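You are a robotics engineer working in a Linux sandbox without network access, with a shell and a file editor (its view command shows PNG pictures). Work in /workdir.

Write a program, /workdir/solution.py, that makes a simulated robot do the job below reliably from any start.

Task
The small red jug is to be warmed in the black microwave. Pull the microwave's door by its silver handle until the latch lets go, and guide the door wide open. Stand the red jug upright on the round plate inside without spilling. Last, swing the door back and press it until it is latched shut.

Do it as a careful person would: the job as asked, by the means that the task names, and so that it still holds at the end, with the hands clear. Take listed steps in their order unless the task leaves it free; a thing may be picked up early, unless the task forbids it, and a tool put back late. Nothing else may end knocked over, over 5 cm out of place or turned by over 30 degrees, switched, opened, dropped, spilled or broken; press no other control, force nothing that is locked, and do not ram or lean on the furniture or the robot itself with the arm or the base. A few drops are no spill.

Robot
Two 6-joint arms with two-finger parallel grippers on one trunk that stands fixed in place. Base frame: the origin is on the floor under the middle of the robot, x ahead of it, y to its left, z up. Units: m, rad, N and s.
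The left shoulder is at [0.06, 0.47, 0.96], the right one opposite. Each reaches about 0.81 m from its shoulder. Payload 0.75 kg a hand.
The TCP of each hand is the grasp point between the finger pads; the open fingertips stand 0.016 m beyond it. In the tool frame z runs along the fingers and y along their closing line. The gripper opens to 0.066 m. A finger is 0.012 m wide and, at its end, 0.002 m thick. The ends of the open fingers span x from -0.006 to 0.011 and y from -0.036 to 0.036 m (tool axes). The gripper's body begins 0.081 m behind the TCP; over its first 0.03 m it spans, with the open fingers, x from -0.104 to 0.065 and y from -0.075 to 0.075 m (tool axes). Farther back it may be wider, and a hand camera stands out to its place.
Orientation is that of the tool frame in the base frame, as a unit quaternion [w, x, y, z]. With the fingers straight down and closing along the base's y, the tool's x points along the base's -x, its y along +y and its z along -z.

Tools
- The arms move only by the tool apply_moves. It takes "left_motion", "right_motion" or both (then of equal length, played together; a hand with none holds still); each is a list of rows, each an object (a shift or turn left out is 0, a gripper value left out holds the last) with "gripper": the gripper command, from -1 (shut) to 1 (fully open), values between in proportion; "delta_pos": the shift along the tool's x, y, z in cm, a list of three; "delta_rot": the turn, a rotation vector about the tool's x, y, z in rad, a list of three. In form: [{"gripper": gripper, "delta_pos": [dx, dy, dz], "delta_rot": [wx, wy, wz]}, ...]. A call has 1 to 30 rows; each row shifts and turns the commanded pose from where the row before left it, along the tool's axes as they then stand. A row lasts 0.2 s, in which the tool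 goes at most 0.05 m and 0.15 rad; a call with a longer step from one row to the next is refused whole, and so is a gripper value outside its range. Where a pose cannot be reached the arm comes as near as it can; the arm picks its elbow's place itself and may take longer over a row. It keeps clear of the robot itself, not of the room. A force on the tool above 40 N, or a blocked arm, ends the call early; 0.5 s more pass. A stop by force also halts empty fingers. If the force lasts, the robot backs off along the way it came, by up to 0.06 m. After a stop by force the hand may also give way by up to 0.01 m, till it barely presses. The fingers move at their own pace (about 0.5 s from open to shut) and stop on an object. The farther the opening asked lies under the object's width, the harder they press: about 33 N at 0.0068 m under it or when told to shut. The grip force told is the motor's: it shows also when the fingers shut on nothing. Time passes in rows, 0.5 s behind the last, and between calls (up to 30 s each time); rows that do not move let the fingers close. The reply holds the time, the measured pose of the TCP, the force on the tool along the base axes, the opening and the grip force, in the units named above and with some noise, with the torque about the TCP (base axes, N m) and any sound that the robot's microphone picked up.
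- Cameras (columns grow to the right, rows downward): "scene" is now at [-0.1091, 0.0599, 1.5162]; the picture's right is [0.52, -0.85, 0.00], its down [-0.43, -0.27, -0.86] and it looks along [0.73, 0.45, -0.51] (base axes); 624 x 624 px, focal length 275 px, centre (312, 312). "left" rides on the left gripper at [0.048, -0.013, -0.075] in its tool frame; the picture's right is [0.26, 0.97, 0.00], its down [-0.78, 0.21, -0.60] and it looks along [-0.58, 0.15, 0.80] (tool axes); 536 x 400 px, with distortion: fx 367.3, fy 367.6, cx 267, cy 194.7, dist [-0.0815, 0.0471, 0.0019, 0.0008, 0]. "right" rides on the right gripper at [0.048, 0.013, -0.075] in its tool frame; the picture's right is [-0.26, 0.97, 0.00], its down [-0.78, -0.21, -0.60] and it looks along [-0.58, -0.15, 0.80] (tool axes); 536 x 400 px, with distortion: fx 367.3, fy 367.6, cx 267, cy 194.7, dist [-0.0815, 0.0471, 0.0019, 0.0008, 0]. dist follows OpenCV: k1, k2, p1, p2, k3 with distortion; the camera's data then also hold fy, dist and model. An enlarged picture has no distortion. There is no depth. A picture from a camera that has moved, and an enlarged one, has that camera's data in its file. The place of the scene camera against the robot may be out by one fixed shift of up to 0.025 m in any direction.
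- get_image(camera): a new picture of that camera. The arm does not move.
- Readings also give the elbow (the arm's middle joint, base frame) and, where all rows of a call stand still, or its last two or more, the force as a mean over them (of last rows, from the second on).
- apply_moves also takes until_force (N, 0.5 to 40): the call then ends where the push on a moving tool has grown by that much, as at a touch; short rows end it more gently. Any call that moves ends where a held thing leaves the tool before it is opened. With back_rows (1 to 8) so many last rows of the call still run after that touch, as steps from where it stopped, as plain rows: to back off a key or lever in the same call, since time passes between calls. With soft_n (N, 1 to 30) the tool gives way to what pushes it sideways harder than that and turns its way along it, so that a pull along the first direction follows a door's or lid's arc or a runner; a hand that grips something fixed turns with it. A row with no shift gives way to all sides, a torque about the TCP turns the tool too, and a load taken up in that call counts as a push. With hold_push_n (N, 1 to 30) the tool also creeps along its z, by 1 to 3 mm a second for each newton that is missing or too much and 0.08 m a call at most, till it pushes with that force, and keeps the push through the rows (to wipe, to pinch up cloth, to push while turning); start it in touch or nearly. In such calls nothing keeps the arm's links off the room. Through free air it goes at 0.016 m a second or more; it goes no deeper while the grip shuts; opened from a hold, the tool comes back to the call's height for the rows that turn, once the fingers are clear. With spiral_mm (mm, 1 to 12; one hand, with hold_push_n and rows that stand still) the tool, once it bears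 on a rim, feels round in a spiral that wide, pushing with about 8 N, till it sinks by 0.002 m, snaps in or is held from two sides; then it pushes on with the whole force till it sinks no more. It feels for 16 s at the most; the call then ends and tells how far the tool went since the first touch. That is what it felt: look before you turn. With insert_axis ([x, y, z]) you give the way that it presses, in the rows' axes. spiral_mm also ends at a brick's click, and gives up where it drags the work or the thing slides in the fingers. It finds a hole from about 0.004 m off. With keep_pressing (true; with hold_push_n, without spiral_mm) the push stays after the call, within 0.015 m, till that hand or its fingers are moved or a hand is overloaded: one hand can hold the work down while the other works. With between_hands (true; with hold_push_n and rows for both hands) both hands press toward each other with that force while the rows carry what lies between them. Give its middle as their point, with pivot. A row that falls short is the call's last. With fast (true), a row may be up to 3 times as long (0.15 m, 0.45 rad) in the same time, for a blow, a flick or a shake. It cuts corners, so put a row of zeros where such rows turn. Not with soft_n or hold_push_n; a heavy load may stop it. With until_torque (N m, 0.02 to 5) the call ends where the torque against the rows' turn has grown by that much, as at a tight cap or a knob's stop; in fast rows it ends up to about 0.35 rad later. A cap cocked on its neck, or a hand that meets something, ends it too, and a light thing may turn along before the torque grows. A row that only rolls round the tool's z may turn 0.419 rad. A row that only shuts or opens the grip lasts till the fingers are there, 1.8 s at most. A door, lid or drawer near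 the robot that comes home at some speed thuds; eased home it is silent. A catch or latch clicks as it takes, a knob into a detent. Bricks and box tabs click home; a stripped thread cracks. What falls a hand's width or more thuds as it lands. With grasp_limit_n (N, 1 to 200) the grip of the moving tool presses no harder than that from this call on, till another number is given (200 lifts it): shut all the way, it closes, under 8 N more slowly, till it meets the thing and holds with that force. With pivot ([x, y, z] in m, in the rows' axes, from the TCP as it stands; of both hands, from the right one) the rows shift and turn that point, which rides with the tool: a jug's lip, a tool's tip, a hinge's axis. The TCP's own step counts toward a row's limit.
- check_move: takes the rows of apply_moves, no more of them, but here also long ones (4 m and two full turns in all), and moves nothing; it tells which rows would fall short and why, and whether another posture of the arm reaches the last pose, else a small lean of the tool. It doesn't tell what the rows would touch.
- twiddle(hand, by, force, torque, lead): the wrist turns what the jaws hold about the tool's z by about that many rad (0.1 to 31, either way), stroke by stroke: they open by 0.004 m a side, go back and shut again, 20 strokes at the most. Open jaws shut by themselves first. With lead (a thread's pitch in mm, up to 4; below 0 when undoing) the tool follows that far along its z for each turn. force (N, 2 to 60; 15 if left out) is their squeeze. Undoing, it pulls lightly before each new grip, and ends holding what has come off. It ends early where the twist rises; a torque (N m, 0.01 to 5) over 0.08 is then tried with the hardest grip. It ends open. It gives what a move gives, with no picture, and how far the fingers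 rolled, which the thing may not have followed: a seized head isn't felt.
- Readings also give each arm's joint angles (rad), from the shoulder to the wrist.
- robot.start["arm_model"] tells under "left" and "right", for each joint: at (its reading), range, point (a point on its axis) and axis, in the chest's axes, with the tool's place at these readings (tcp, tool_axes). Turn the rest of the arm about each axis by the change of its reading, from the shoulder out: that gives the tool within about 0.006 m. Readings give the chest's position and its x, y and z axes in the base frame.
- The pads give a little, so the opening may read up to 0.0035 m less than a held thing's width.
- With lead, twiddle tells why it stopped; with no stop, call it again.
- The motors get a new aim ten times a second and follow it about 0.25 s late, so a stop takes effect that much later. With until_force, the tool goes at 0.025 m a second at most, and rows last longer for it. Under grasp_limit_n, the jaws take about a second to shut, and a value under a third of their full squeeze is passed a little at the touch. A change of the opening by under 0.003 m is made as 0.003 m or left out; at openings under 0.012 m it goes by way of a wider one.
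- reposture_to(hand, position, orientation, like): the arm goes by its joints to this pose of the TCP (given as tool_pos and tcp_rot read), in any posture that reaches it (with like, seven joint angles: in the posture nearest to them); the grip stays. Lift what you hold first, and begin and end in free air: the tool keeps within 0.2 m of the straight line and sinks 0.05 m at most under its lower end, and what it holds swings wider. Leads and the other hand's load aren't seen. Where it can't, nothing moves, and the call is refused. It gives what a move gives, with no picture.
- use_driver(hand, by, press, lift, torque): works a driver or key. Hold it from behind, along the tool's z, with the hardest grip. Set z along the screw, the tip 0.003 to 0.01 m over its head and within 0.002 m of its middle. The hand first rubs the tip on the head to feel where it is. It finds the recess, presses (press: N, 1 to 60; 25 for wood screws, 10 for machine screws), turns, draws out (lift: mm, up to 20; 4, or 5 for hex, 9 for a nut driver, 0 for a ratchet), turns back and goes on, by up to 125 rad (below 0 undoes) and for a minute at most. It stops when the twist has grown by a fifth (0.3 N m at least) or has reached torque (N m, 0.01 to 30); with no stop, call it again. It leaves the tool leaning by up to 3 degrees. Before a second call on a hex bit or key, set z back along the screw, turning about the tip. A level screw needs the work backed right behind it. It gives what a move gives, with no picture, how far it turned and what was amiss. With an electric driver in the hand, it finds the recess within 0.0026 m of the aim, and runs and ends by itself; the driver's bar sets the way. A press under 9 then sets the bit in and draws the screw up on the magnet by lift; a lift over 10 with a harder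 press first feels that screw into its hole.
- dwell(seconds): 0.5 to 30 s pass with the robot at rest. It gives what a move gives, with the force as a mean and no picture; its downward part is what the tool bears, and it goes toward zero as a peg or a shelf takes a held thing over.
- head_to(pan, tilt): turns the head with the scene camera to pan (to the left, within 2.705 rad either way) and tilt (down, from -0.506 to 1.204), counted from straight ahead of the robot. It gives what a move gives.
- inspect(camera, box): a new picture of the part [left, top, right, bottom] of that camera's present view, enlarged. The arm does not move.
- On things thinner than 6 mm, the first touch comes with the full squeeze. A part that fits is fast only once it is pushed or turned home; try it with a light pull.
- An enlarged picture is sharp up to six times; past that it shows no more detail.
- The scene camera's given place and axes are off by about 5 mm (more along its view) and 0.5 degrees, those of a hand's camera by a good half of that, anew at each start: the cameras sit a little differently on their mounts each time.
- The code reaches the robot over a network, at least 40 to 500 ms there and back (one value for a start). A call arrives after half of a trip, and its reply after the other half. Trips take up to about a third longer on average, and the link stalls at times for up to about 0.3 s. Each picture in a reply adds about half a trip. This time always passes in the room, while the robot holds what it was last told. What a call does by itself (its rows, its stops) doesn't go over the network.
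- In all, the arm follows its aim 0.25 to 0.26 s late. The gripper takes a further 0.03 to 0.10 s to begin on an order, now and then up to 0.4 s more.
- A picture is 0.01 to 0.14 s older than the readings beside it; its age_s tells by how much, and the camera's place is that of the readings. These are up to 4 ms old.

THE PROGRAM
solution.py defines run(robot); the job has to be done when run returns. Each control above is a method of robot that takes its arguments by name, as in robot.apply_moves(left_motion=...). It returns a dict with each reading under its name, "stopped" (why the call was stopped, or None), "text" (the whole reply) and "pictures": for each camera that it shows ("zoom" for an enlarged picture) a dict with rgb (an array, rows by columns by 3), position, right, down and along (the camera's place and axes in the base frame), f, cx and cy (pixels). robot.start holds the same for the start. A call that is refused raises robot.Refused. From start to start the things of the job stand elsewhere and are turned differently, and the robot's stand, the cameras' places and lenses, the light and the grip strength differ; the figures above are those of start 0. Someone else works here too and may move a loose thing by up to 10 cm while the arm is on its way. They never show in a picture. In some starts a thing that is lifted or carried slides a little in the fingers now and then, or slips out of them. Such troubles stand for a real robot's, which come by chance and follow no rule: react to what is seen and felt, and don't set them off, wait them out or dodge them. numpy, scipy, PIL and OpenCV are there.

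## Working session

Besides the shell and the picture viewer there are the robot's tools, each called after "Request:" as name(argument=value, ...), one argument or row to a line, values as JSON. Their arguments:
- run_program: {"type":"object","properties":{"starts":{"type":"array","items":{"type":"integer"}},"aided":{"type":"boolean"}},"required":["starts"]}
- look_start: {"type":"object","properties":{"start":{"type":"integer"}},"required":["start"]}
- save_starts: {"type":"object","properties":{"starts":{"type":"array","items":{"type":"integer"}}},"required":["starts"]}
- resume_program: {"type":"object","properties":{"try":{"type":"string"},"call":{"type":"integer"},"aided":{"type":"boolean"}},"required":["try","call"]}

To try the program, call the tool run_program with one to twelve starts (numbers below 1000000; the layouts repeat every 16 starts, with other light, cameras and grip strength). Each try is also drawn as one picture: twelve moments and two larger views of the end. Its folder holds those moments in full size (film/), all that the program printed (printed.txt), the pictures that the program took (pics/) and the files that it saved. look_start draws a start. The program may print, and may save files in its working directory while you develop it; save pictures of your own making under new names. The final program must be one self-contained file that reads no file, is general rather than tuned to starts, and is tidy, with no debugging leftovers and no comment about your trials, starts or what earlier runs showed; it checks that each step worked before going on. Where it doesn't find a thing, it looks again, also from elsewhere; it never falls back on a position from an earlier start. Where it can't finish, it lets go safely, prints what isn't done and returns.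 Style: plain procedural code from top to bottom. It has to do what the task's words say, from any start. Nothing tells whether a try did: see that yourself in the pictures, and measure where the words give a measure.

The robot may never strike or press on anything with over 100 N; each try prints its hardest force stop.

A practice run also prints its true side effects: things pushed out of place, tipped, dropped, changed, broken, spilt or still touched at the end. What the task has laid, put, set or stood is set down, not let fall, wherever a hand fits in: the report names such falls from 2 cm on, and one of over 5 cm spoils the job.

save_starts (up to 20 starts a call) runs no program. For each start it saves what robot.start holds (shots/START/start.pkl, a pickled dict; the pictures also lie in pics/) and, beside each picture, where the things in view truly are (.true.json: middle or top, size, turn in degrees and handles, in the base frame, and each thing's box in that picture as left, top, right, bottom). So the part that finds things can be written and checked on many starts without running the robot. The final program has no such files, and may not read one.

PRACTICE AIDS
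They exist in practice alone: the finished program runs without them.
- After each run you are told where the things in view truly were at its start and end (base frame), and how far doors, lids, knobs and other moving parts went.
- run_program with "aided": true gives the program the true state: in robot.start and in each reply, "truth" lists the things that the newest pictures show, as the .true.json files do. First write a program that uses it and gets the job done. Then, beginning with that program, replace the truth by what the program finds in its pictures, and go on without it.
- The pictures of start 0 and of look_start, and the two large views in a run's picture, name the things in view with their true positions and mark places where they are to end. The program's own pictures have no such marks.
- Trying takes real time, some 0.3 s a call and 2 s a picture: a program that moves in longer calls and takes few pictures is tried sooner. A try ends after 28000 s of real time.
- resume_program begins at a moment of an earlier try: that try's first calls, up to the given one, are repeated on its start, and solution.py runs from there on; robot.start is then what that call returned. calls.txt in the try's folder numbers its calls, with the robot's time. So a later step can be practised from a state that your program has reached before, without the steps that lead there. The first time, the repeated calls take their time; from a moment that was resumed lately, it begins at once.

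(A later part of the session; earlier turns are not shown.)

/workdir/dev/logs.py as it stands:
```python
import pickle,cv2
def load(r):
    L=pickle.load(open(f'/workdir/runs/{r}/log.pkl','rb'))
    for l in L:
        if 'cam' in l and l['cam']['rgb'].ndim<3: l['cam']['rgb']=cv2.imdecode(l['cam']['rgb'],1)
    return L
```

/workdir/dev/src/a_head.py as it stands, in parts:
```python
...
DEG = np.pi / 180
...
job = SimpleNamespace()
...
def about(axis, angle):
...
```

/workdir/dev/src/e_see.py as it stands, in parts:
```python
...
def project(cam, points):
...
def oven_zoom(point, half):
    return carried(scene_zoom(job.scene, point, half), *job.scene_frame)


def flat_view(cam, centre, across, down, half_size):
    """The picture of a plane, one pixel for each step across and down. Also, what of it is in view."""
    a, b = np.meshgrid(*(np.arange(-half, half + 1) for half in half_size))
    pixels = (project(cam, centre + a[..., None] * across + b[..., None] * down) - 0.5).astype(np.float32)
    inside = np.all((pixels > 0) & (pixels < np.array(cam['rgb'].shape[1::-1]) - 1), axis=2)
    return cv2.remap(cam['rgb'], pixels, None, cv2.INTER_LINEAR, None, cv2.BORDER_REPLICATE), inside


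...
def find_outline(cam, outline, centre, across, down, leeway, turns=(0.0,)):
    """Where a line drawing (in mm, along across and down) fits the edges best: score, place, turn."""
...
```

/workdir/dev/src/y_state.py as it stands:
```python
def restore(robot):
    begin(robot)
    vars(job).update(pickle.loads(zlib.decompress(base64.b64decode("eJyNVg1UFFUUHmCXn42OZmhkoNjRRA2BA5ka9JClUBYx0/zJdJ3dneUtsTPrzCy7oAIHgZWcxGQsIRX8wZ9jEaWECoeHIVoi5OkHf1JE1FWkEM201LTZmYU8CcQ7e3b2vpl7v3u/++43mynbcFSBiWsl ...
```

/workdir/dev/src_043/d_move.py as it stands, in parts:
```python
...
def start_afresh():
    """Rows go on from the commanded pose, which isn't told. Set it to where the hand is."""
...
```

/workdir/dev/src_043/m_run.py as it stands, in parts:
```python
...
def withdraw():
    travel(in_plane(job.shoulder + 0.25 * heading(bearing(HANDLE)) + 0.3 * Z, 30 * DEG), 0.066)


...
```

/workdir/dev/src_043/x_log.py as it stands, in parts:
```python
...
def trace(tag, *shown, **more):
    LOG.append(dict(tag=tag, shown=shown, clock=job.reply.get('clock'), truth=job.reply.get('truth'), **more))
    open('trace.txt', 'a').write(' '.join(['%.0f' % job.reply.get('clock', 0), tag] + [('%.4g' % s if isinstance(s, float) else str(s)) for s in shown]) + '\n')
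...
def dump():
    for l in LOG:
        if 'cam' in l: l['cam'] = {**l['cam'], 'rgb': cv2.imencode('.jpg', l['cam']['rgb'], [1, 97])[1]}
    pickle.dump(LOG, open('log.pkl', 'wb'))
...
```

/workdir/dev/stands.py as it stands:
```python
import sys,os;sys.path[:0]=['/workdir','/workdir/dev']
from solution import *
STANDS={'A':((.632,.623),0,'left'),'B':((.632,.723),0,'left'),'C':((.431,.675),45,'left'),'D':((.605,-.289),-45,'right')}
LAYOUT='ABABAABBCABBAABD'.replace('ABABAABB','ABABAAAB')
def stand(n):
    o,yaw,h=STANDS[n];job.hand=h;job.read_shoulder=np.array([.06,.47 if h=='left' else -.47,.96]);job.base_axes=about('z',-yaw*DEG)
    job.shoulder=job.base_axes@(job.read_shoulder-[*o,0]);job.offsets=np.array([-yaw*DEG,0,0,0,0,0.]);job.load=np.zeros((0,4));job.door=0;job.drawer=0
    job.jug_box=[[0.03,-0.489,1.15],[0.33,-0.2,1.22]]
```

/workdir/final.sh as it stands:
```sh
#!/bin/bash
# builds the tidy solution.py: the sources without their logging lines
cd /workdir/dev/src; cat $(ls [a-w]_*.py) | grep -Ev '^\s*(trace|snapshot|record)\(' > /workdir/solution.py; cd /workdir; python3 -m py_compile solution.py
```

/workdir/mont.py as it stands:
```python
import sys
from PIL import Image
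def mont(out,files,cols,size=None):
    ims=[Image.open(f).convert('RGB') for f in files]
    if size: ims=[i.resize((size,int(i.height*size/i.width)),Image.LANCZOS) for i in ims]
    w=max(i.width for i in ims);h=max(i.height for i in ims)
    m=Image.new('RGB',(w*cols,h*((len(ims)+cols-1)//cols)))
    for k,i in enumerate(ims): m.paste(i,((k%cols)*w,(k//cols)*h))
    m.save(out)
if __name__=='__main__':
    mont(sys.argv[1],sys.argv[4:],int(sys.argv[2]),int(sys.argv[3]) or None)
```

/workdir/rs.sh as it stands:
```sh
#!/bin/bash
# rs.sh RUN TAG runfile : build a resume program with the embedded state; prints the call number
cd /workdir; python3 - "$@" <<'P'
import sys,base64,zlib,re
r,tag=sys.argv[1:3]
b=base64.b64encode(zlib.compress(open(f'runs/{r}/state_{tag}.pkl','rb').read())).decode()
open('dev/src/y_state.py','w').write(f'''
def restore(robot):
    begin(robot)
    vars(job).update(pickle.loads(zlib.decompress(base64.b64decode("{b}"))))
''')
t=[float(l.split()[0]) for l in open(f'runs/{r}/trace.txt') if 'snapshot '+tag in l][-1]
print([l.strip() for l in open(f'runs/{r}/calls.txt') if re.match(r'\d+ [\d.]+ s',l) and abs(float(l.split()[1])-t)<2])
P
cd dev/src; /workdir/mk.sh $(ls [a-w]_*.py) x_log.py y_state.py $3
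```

View /workdir/m.png

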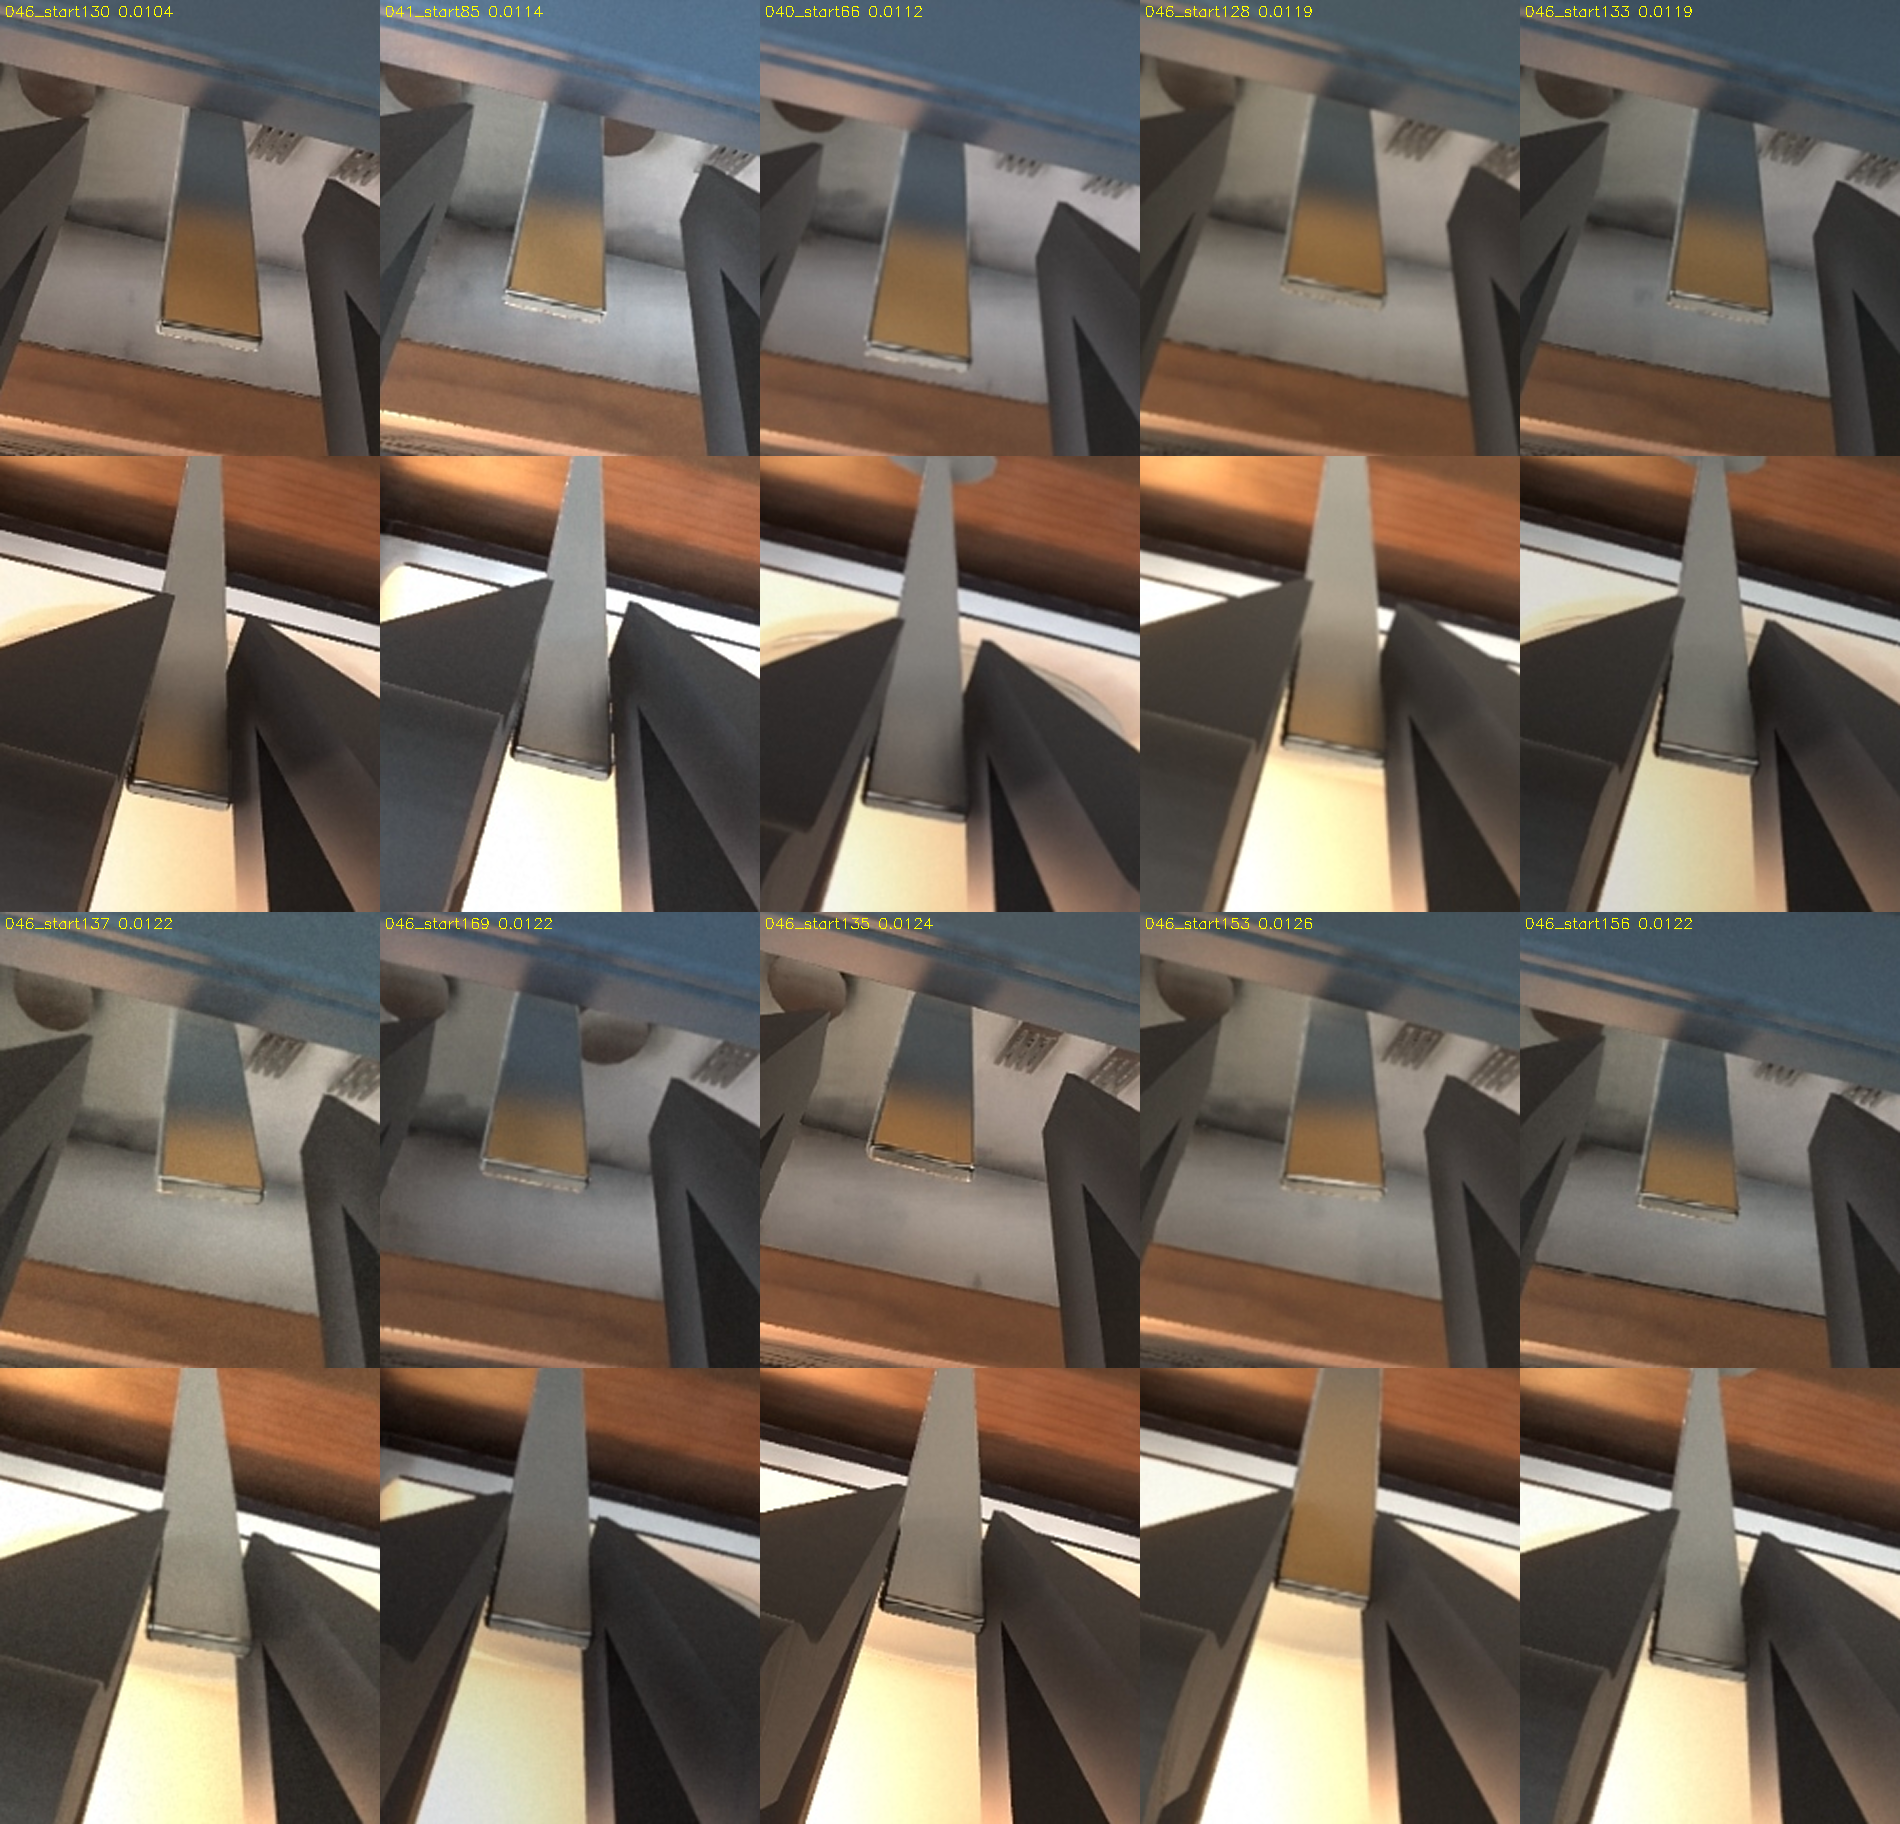

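```bash
cd /workdir/dev; cat > t54.py <<'E'
from stands import *
import glob,pickle
from logs import load
np.set_printoptions(precision=1,suppress=True,linewidth=200)
D=[]
for r in sorted(glob.glob('/workdir/runs/04[0126]_*')):
    try: L=load(r.split('/')[-1]); st=pickle.load(open(r+'/state_open.pkl','rb'))
    except Exception as e: continue
    for j,e in enumerate(L):
        if e['tag']!='at end': continue
        w=[l['w'][0] for l in L[j:j+6] if l['tag']=='move'][:2]
        a=[l for l in L[j:j+12] if l['tag']=='armed']
        t=[t['tilt'] for t in e['truth'] if 'spoon' in t['name'] and t['centre'][2]>.72]
        t2=[t['tilt'] for t in a[0]['truth'] if 'spoon' in t['name'] and t['centre'][2]>.85] if a else []
        D.append(dict(r=r.split('/')[-1],cam={**st['lens'],'rgb':e['cam']['rgb']},mount=st['mount'],w=w,t=t,t2=t2,arm=a[0]['cam']['rgb'] if a else None))
pickle.dump(D,open('ends.pkl','wb'))
E
python3 t54.py; cat > t55.py <<'E'
from stands import *
import pickle
np.set_printoptions(precision=1,suppress=True,linewidth=200)
D=pickle.load(open('ends.pkl','rb'))
END=np.array([[18,5.9],[0,6.5],[0,-6.5],[18,-5.9]])
along=about('y',7*DEG)[:,2]
out=[]
for d in D:
    F=[find_outline(d['cam'],END,x*X,along,Y,(16,12),np.arange(-6,7,2)*DEG) for x in np.arange(-16,12.1,2)/1000]
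    s=np.array([f[0] for f in F]);b=F[s.argmax()]
    px=project(d['cam'],b[1])
    out.append((d['w'][0],'%-13s w %s lean %s armed %s  score %.2f at %s turn %.0f px %s'%(d['r'],d['w'],d['t'],d['t2'],b[0],b[1]*1000,b[2]/DEG,px)+' '+''.join('%d'%max(v*10,0) for v in s)))
for o in sorted(out): print(o[1])
E
python3 t55.py
```

```text
040_start92   w [0.0, 0.034] lean [48] armed []  score 0.61 at [  6.5 -10.1   3.8] turn 0 px [230. 139.] 000004405556555
046_start130  w [0.0104, 0.0104] lean [63] armed [60]  score 0.83 at [-5.1  3.1 -8.8] turn 0 px [281.6 215.8] 566778877667666
041_start85   w [0.0114, 0.0114] lean [62] armed [57]  score 0.76 at [-6.7 -1.1 -5.8] turn 0 px [263.4 197.1] 567777776666544
040_start66   w [0.0115, 0.0112] lean [62] armed [55]  score 0.80 at [-5.   0.4 -8.3] turn 0 px [253.8 226.3] 667777877654444
041_start124  w [0.0118, 0.0118] lean [59] armed [55]  score 0.74 at [-4.3  1.  13.7] turn 0 px [264.4 145.9] 356607776654444
041_start124  w [0.0118, 0.0118] lean [60] armed [57]  score 0.74 at [-2.2  1.6 14.3] turn 2 px [268.3 138.9] 334560776654444
041_start124  w [0.0118, 0.0118] lean [61] armed [58]  score 0.76 at [-2.5  1.  12.6] turn 2 px [265.9 141.9] 445560776654445
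041_start124  w [0.0118, 0.0118] lean [61] armed [58]  score 0.76 at [-5.   1.5 -7.8] turn 0 px [265.2 193.8] 456607776665554
041_start124  w [0.0118, 0.011] lean [60] armed [52]  score 0.73 at [-6.2  0.8 14.6] turn 2 px [262.1 149.9] 456577666444444
046_start133  w [0.0119, 0.0119] lean [60] armed [53]  score 0.73 at [-2.3  2.5 14. ] turn 0 px [277.7 156.6] 444560777666655
046_start134  w [0.0119, 0.0119] lean [62] armed [57]  score 0.79 at [-4.7 -0.3 -5.6] turn 0 px [263.8 212.7] 456677777764444
041_start94   w [0.012, 0.012] lean [59] armed [55]  score 0.79 at [-4.4  2.  13.4] turn 0 px [274.6 158.6] 444007777665544
046_start153  w [0.012, 0.0126] lean [61] armed [73]  score 0.72 at [-2.2  2.9 14.7] turn 0 px [274.2 146.3] 444550777666665
040_start73   w [0.0121, 0.012] lean [61] armed [62]  score 0.78 at [-2.7  2.5 -6. ] turn 0 px [285.2 200.5] 455667777766665
042_start140  w [0.0121, 0.0121] lean [58] armed [52]  score 0.72 at [-2.1 -1.1 -0.6] turn 2 px [266.8 172.5] 355507677654444
042_start86   w [0.0121, 0.0121] lean [61] armed [56]  score 0.78 at [-4.4  0.8 -3. ] turn 2 px [264.9 187.7] 456677776655544
040_start71   w [0.0122, 0.0122] lean [59] armed [56]  score 0.73 at [-2.   0.7  0.3] turn 2 px [269.7 175.3] 244660677765443
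040_start78   w [0.0122, 0.0122] lean [59] armed [57]  score 0.75 at [-2.4  0.1 13.4] turn 0 px [276.2 146.7] 445550776654444
041_start105  w [0.0122, 0.0122] lean [59] armed [57]  score 0.74 at [-2.4 -0.9 13.3] turn 0 px [252.3 150.4] 346660776555445
041_start108  w [0.0122, 0.0118] lean [58] armed [57]  score 0.77 at [-4.1  1.5 15.5] turn 0 px [253.7 161.7] 334507766555445
041_start124  w [0.0122, 0.0118] lean [60] armed [54]  score 0.74 at [-4.4  3.  13.2] turn 0 px [271.2 148.6] 444007776665544
041_start124  w [0.0122, 0.0122] lean [59] armed [57]  score 0.74 at [-4.4  2.1 13.4] turn 0 px [268.2 147.4] 345077666655444
041_start81   w [0.0122, 0.0122] lean [60] armed [56]  score 0.76 at [-1.   1.2 -7.9] turn -2 px [285.6 178.9] 455506777764443
041_start82   w [0.0122, 0.0122] lean [59] armed [57]  score 0.76 at [-0.2  3.4 -1.9] turn 2 px [280.1 168.7] 234450777776666
041_start89   w [0.0122, 0.0122] lean [60] armed [54]  score 0.77 at [-2.6 -0.5 -5.1] turn 0 px [268.  203.1] 555667777765444
041_start96   w [0.0122, 0.0122] lean [61] armed [57]  score 0.72 at [-0.8  0.4 -6.2] turn 0 px [267.5 194.4] 445566777665444
042_start101  w [0.0122, 0.0122] lean [59] armed [54]  score 0.71 at [-2.1 -0.1 15.6] turn 4 px [261.  152.1] 444550776654444
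042_start106  w [0.0122, 0.0122] lean [59] armed [55]  score 0.76 at [-0.3  0.6 -2.7] turn -2 px [276.8 175.4] 305550777766504
042_start112  w [0.0122, 0.0122] lean [60] armed [58]  score 0.73 at [-0.7  1.  -5.7] turn 0 px [283.7 196.5] 444455677665443
042_start121  w [0.0122, 0.0122] lean [60] armed [57]  score 0.76 at [-4.3  0.6 14.1] turn 0 px [264.7 146.9] 356607766544555
042_start87   w [0.0122, 0.0122] lean [59] armed [56]  score 0.75 at [-0.3 -0.5 13.6] turn 2 px [260.9 150.8] 555450077665444
042_start91   w [0.0122, 0.012] lean [58] armed [57]  score 0.75 at [-4.2  1.5 14.9] turn 0 px [267.2 154.1] 045607777644434
046_start128  w [0.0122, 0.0119] lean [60] armed [61]  score 0.73 at [-4.3 -0.  -2.7] turn 2 px [272.  189.4] 456600776544444
046_start137  w [0.0122, 0.0122] lean [59] armed [56]  score 0.78 at [ -2.3 -10.6  14.1] turn 0 px [234.  146.2] 000550777776544
046_start156  w [0.0122, 0.0122] lean [58] armed [55]  score 0.74 at [-4.5 -1.  12.1] turn 0 px [260.7 163.7] 440067766555444
046_start169  w [0.0122, 0.0122] lean [59] armed [59]  score 0.73 at [-0.3 -0.5 -2.5] turn 0 px [251.5 173.3] 405556677654443
040_start67   w [0.0123, 0.012] lean [59] armed [53]  score 0.76 at [-0.5 -0.1 -4.1] turn 0 px [273.6 172.1] 255500777766444
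040_start69   w [0.0123, 0.0123] lean [59] armed [52]  score 0.69 at [-4.1 -2.5 15.5] turn 4 px [251.7 160.6] 344506665555555
041_start85   w [0.0123, 0.066] lean [59] armed []  score 0.73 at [-2.5  2.  12. ] turn 2 px [278.1 150.8] 344507776665554
042_start83   w [0.0123, 0.0123] lean [59] armed [54]  score 0.74 at [-2.2  1.6 -1.2] turn -2 px [286.5 182.5] 344506777665444
040_start73   w [0.0124, 0.0122] lean [59] armed [59]  score 0.77 at [-2.1  0.4 15.6] turn -2 px [275.7 150.1] 555650777655444
046_start135  w [0.0124, 0.0124] lean [59] armed [56]  score 0.78 at [-2.1 -0.6 15.5] turn 2 px [259. 140.] 335760777765554
040_start76   w [0.0125, 0.0125] lean [57] armed [53]  score 0.68 at [-3.3 -3.6  5.6] turn 2 px [251.8 174.8] 000556666654444
040_start92   w [0.0125, 0.0125] lean [52] armed [47]  score 0.84 at [-0.2 -1.1 14.8] turn -4 px [259.3 148. ] 000005688776554
040_start70   w [0.0126, 0.0126] lean [56] armed [54]  score 0.69 at [-1.   3.   7.9] turn 0 px [269.8 174. ] 000006666666655
040_start80   w [0.0126, 0.0126] lean [57] armed [51]  score 0.71 at [-2.1 -4.5 15.4] turn -2 px [250.9 151.8] 000056766665555
```

```bash
cd /workdir; ls runs/046_start143/film runs/046_start143/pics | tr '\n' ' '; python3 -c "
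from PIL import Image;import glob
for f in sorted(glob.glob('runs/046_start143/film/*.png'))[:3]: print(f,Image.open(f).size)"; python3 mont.py m.png 3 624 $(ls runs/046_start143/film/*.png | sed -n '8p;10p;12p') $(ls runs/046_start137/film/*.png | sed -n '7p;10p') $(ls runs/046_start135/film/*.png | sed -n '9p')
```

```text
runs/046_start143/film: 00_0s.png 01_11s.png 02_25s.png 03_40s.png 04_64s.png 05_85s.png 06_109s.png 07_123s.png 08_157s.png 09_177s.png 10_208s.png 11_224s.png  runs/046_start143/pics: 000_left.json 000_left.png 000_right.json 000_right.png 000_scene.json 000_scene.png 008_scene.json 008_scene.png 009_zoom.json 009_zoom.png 013_right.json 013_right.png 015_right.json 015_right.png 018_right.json 018_right.png 020_right.json 020_right.png 023_right.json 023_right.png 027_right.json 027_right.png 032_right.json 032_right.png 036_right.json 036_right.png 050_zoom.json 050_zoom.png 055_right.json 055_right.png 057_right.json 057_right.png 060_right.json 060_right.png 062_right.json 062_right.png 069_right.json 069_right.png 073_right.json 073_right.png 084_right.json 084_right.png 087_right.json 087_right.png runs/046_start143/film/00_0s.png (640, 400)
runs/046_start143/film/01_11s.png (640, 400)
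runs/046_start143/film/02_25s.png (640, 400)
```

View /workdir/m.png

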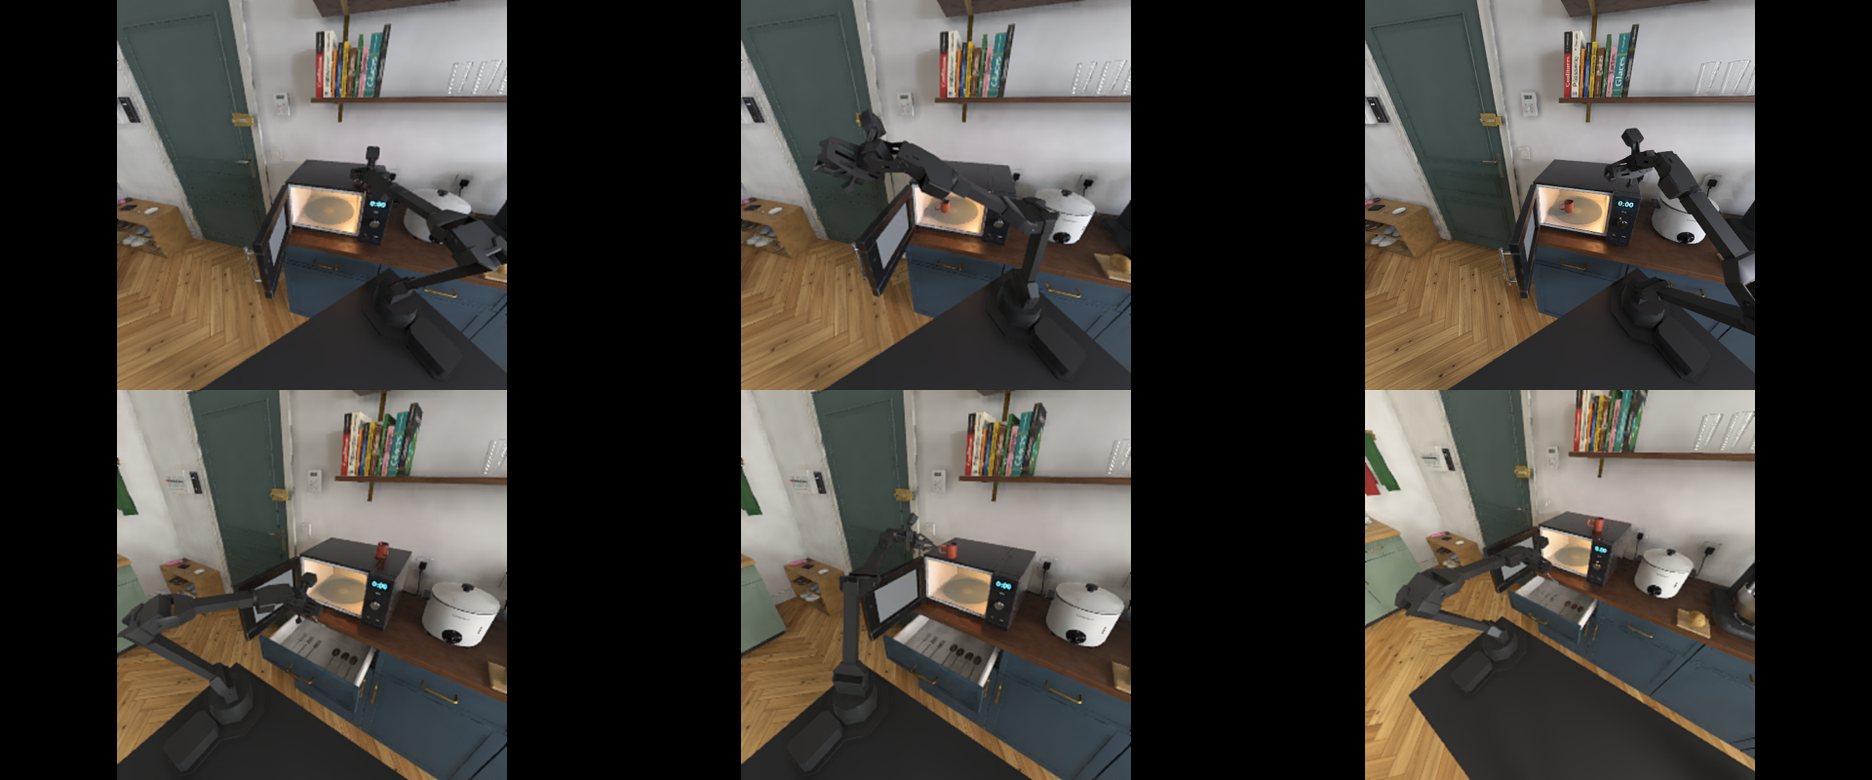

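```bash
cd /workdir; cat > dev/src/e19.py <<'E'
def run(robot):
    restore(robot)
    try:
        start_afresh()
        point = np.array([-0.18, -0.05, 1.01])
        trace('door', job.door / DEG, cam=oven_zoom(point, 130))
        withdraw()
        trace('door', job.door / DEG, cam=oven_zoom(point, 130))
    finally:
        dump()
E
./rs.sh 046_start143 placed e19.py
```

```text
['68 169.9 s apply_moves']
```

Request:
resume_program(
  try="046_start143",
  call=68,
  aided=true,
)

```text
start 143: the program ran to its end; ended at 176 s after 4 calls; force stops 0; side effects: none; picture: runs/047_start143/film.png
truly, at the start (base frame, m): microwave door middle [0.482, -0.431, 1.011], turned to 0.0 degrees (shut 0.0, open 100.0); starter culture jug middle [0.425, -0.621, 1.183], turned 41.0 degrees; microwave time dial middle [0.291, -0.586, 1.017], turned to -0.0 degrees (shut 0.0, open 330.0); microwave stop button middle [0.313, -0.577, 0.909], slid to -0.0 (shut 0.0, open 0.002); microwave start button middle [0.282, -0.608, 0.909], slid to -0.0 (shut 0.0, open 0.002); microwave turntable middle [0.604, -0.565, 0.908], turned to 0.0 degrees (shut 0.0, open 90.0)
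truly, at the end (base frame, m): microwave door middle [0.442, -0.196, 1.011], turned to 79.2 degrees (shut 0.0, open 100.0); starter culture jug middle [0.616, -0.495, 0.945], turned 81.0 degrees; microwave plate top [0.604, -0.565, 0.912], turned -136.0 degrees; microwave time dial middle [0.291, -0.586, 1.017], turned to -0.0 degrees (shut 0.0, open 330.0); microwave stop button middle [0.313, -0.577, 0.909], slid to -0.0 (shut 0.0, open 0.002); microwave start button middle [0.282, -0.608, 0.909], slid to -0.0 (shut 0.0, open 0.002)
truly, parts that move: microwave door turns from 0 (shut) to 100 (open) degrees: 0 at the start, 0 to 81.2 on the way, 79.2 at the end; microwave time dial turns from 0 (shut) to 330 (open) degrees: -0 at the start, -0 to -0 on the way, -0 at the end; microwave stop button slides from 0 (shut) to 2 (open) mm: -0 at the start, -0 to -0 on the way, -0 at the end; microwave start button slides from 0 (shut) to 2 (open) mm: -0 at the start, -0 to -0 on the way, -0 at the end; microwave turntable turns from 0 (shut) to 90 (open) degrees: 0 at the start, -0.6 to 0 on the way, -0.5 at the end; rice cooker heat dial turns from 210 (shut) to 0 (open) degrees: 210 at the start, 210 to 210 on the way, 210 at the end; first sideboard drawer slides from 0 (shut) to 320 (open) mm: 0 at the start, 0 to 0 on the way, 0 at the end
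```

```bash
cd /workdir; ./rs.sh 046_start137 open e19.py
```

```text
['31 59.1 s apply_moves', '32 60.9 s apply_moves', '33 61.0 s inspect']
```

Request:
resume_program(
  try="046_start137",
  call=32,
  aided=true,
)

```text
start 137: the program ran to its end; ended at 67 s after 4 calls; force stops 0; side effects: none; picture: runs/048_start137/film.png
truly, at the start (base frame, m): microwave door middle [0.646, 0.436, 1.011], turned to 0.0 degrees (shut 0.0, open 100.0); starter culture jug middle [0.84, 0.246, 1.183], turned -146.0 degrees; microwave time dial middle [0.621, 0.192, 1.017], turned to -0.0 degrees (shut 0.0, open 330.0); microwave stop button middle [0.63, 0.214, 0.909], slid to -0.0 (shut 0.0, open 0.002); microwave start button middle [0.63, 0.17, 0.909], slid to -0.0 (shut 0.0, open 0.002)
truly, at the end (base frame, m): microwave door middle [0.445, 0.618, 1.011], turned to 92.7 degrees (shut 0.0, open 100.0); starter culture jug middle [0.84, 0.246, 1.183], turned -146.0 degrees; microwave plate top [0.826, 0.428, 0.912], turned -90.0 degrees; microwave time dial middle [0.621, 0.192, 1.017], turned to -0.0 degrees (shut 0.0, open 330.0)
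truly, parts that move: microwave door turns from 0 (shut) to 100 (open) degrees: 0 at the start, 0 to 92.7 on the way, 92.7 at the end; microwave time dial turns from 0 (shut) to 330 (open) degrees: -0 at the start, -0 to -0 on the way, -0 at the end; microwave stop button slides from 0 (shut) to 2 (open) mm: -0 at the start, -0 to -0 on the way, -0 at the end; microwave start button slides from 0 (shut) to 2 (open) mm: -0 at the start, -0 to -0 on the way, -0 at the end; microwave turntable turns from 0 (shut) to 90 (open) degrees: 0 at the start, 0 to 0 on the way, 0 at the end; rice cooker heat dial turns from 210 (shut) to 0 (open) degrees: 210 at the start, 210 to 210 on the way, 210 at the end; second sideboard drawer slides from 0 (shut) to 320 (open) mm: 0 at the start, 0 to 0 on the way, 0 at the end; first sideboard drawer slides from 0 (shut) to 320 (open) mm: 0 at the start, 0 to 0 on the way, 0 at the end
```

```bash
cd /workdir; ./rs.sh 046_start135 open e19.py
```

```text
['32 60.1 s apply_moves', '33 61.9 s apply_moves', '34 62.0 s inspect']
```

```bash
cd /workdir/dev; python3 - <<'E'
from stands import *
from logs import load
T=[]
for r,a in (('047_start143',79.2),('048_start137',92.7)):
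    L=[l for l in load(r) if l['tag']=='door']
    row=[cv2.resize(l['cam']['rgb'],(560,560)) for l in L]
    t=about('z',-a*DEG)
    f,_=flat_view(L[1]['cam'],t@[0.028,-.187,1.011],.001*t@Y,-.001*Z,(220,170))
    f=cv2.resize(f,None,fx=560/341,fy=560/341)[:560]
    for k in range(-200,201,50):
        cv2.putText(f,str(k),(int((220+k)*560/341),12),0,.4,(255,255,0),1);cv2.line(f,(int((220.5+k)*560/341),0),(int((220.5+k)*560/341),30),(255,255,0))
    T.append(np.hstack(row+[f]))
    g=flat_view(L[1]['cam'],t@[0.028,-.187,1.011],.001*t@Y,-.001*Z,(220,170))[0].mean(2)
    for prof,h in((g[120:220].mean(0),220),(g[:,180:300].mean(1),170)):
        d=np.diff(prof);print(r,[(k+.5-h,round(d[k])) for k in range(1,len(d)-1) if abs(d[k])>4 and abs(d[k])>=abs(d[k-1]) and abs(d[k])>abs(d[k+1])])
cv2.imwrite('/workdir/m.png',np.vstack(T)[...,::-1])
E
```

```text
047_start143 [(-191.5, -9), (-138.5, 37), (69.5, -20), (143.5, 8), (183.5, 15), (213.5, -21)]
047_start143 [(-141.5, 23), (-139.5, -10), (-101.5, 28), (21.5, -24), (79.5, 16), (84.5, -12)]
048_start137 [(-201.5, -29), (-186.5, -4), (-184.5, -6), (-133.5, 79), (120.5, -34), (142.5, 6), (184.5, 5), (187.5, -15), (192.5, 50), (210.5, -55), (213.5, 56)]
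048_start137 [(-96.5, 18), (-59.5, 5), (-38.5, 8), (67.5, -38), (87.5, 27), (90.5, -20)]
```

View /workdir/m.png

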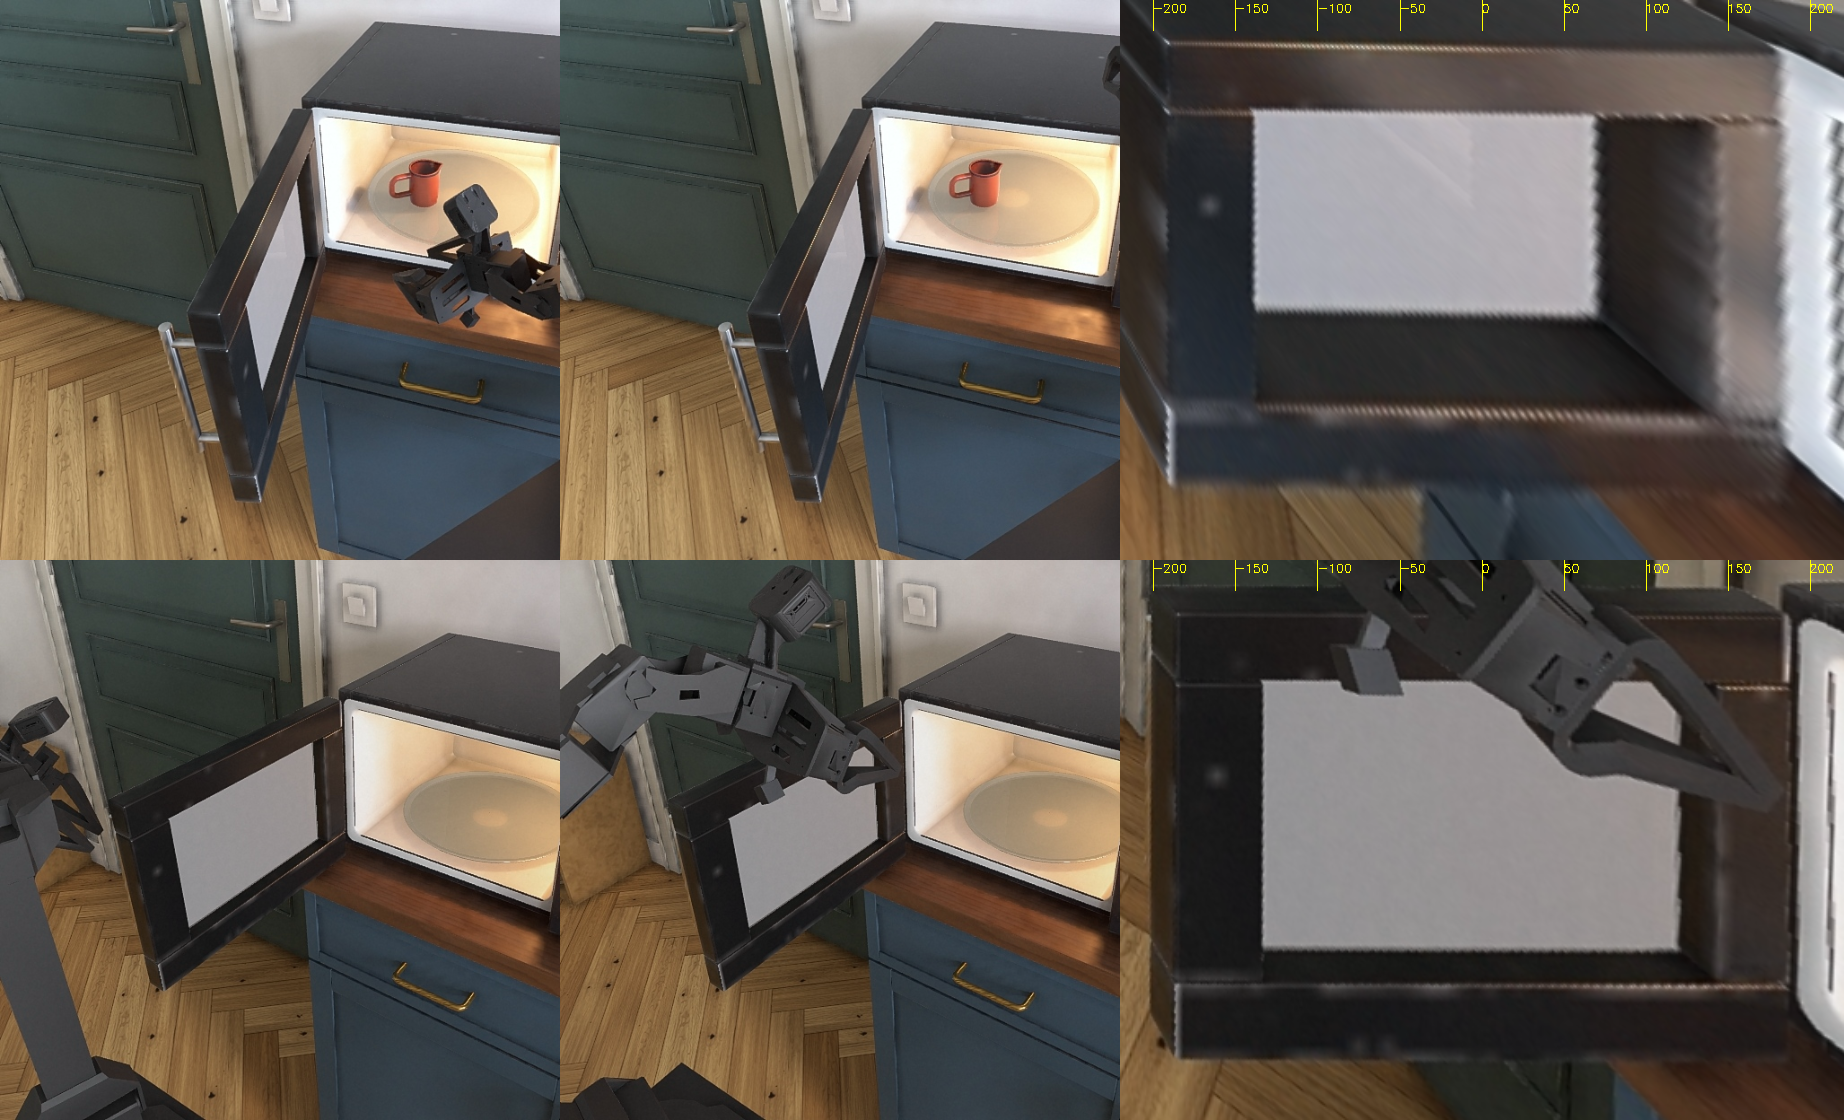

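```bash
cd /workdir/dev; ls; cp -r src src_046; wc -l src/*.py; cat ../final.sh 2>/dev/null || cat final.sh
```

```text
ana.py
calib.pkl
e1.py
e2.py
e3.py
e4.py
e5.py
e6.py
e7.py
e8.py
ed.py
ends.pkl
fj.py
jugdata.py
jugpics.pkl
jugs.pkl
lib.py
lib2.py
lib3.py
logs.py
marks.py
mock.py
mv.py
none.py
obs.pkl
show.py
sol_027.py
sol_043.py
src
src_024
src_026
src_027
src_036
src_040
src_041
src_042
src_043
stands.py
t1.py
t10.py
t11.py
t12.py
t13.py
t14.py
t15.py
t16.py
t17.py
t18.py
t19.py
t2.py
t20.py
t21.py
t22.py
t23.py
t24.py
t25.py
t26.py
t27.py
t28.py
t29.py
t3.py
t30.py
t31.py
t32.py
t33.py
t34.py
t35.py
t36.py
t37.py
t38.py
t39.py
t4.py
t40.py
t41.py
t42.py
t43.py
t44.py
t45.py
t46.py
t47.py
t48.py
t5.py
t50.py
t51.py
t52.py
t53.py
t54.py
t55.py
t6.py
t7.py
t8.py
t9.py
vis.py
   46 src/a_head.py
  102 src/b_arm.py
   70 src/c_room.py
  206 src/d_move.py
   20 src/e10.py
   14 src/e11.py
   12 src/e12.py
    7 src/e13.py
   56 src/e14.py
   13 src/e15.py
   25 src/e16.py
   14 src/e17.py
   21 src/e18.py
   10 src/e19.py
   24 src/e9.py
   99 src/e_see.py
  172 src/f_oven.py
   97 src/g_door.py
  154 src/h_findjug.py
  158 src/i_carry.py
   85 src/j_drawer.py
  250 src/k_spoon.py
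   69 src/m_run.py
   15 src/r1.py
   19 src/r2.py
   21 src/r3.py
    6 src/r4.py
   35 src/r5.py
   31 src/x_log.py
    4 src/y_state.py
 1855 total
#!/bin/bash
# builds the tidy solution.py: the sources without their logging lines
cd /workdir/dev/src; cat $(ls [a-w]_*.py) | grep -Ev '^\s*(trace|snapshot|record)\(' > /workdir/solution.py; cd /workdir; python3 -m py_compile solution.py
```

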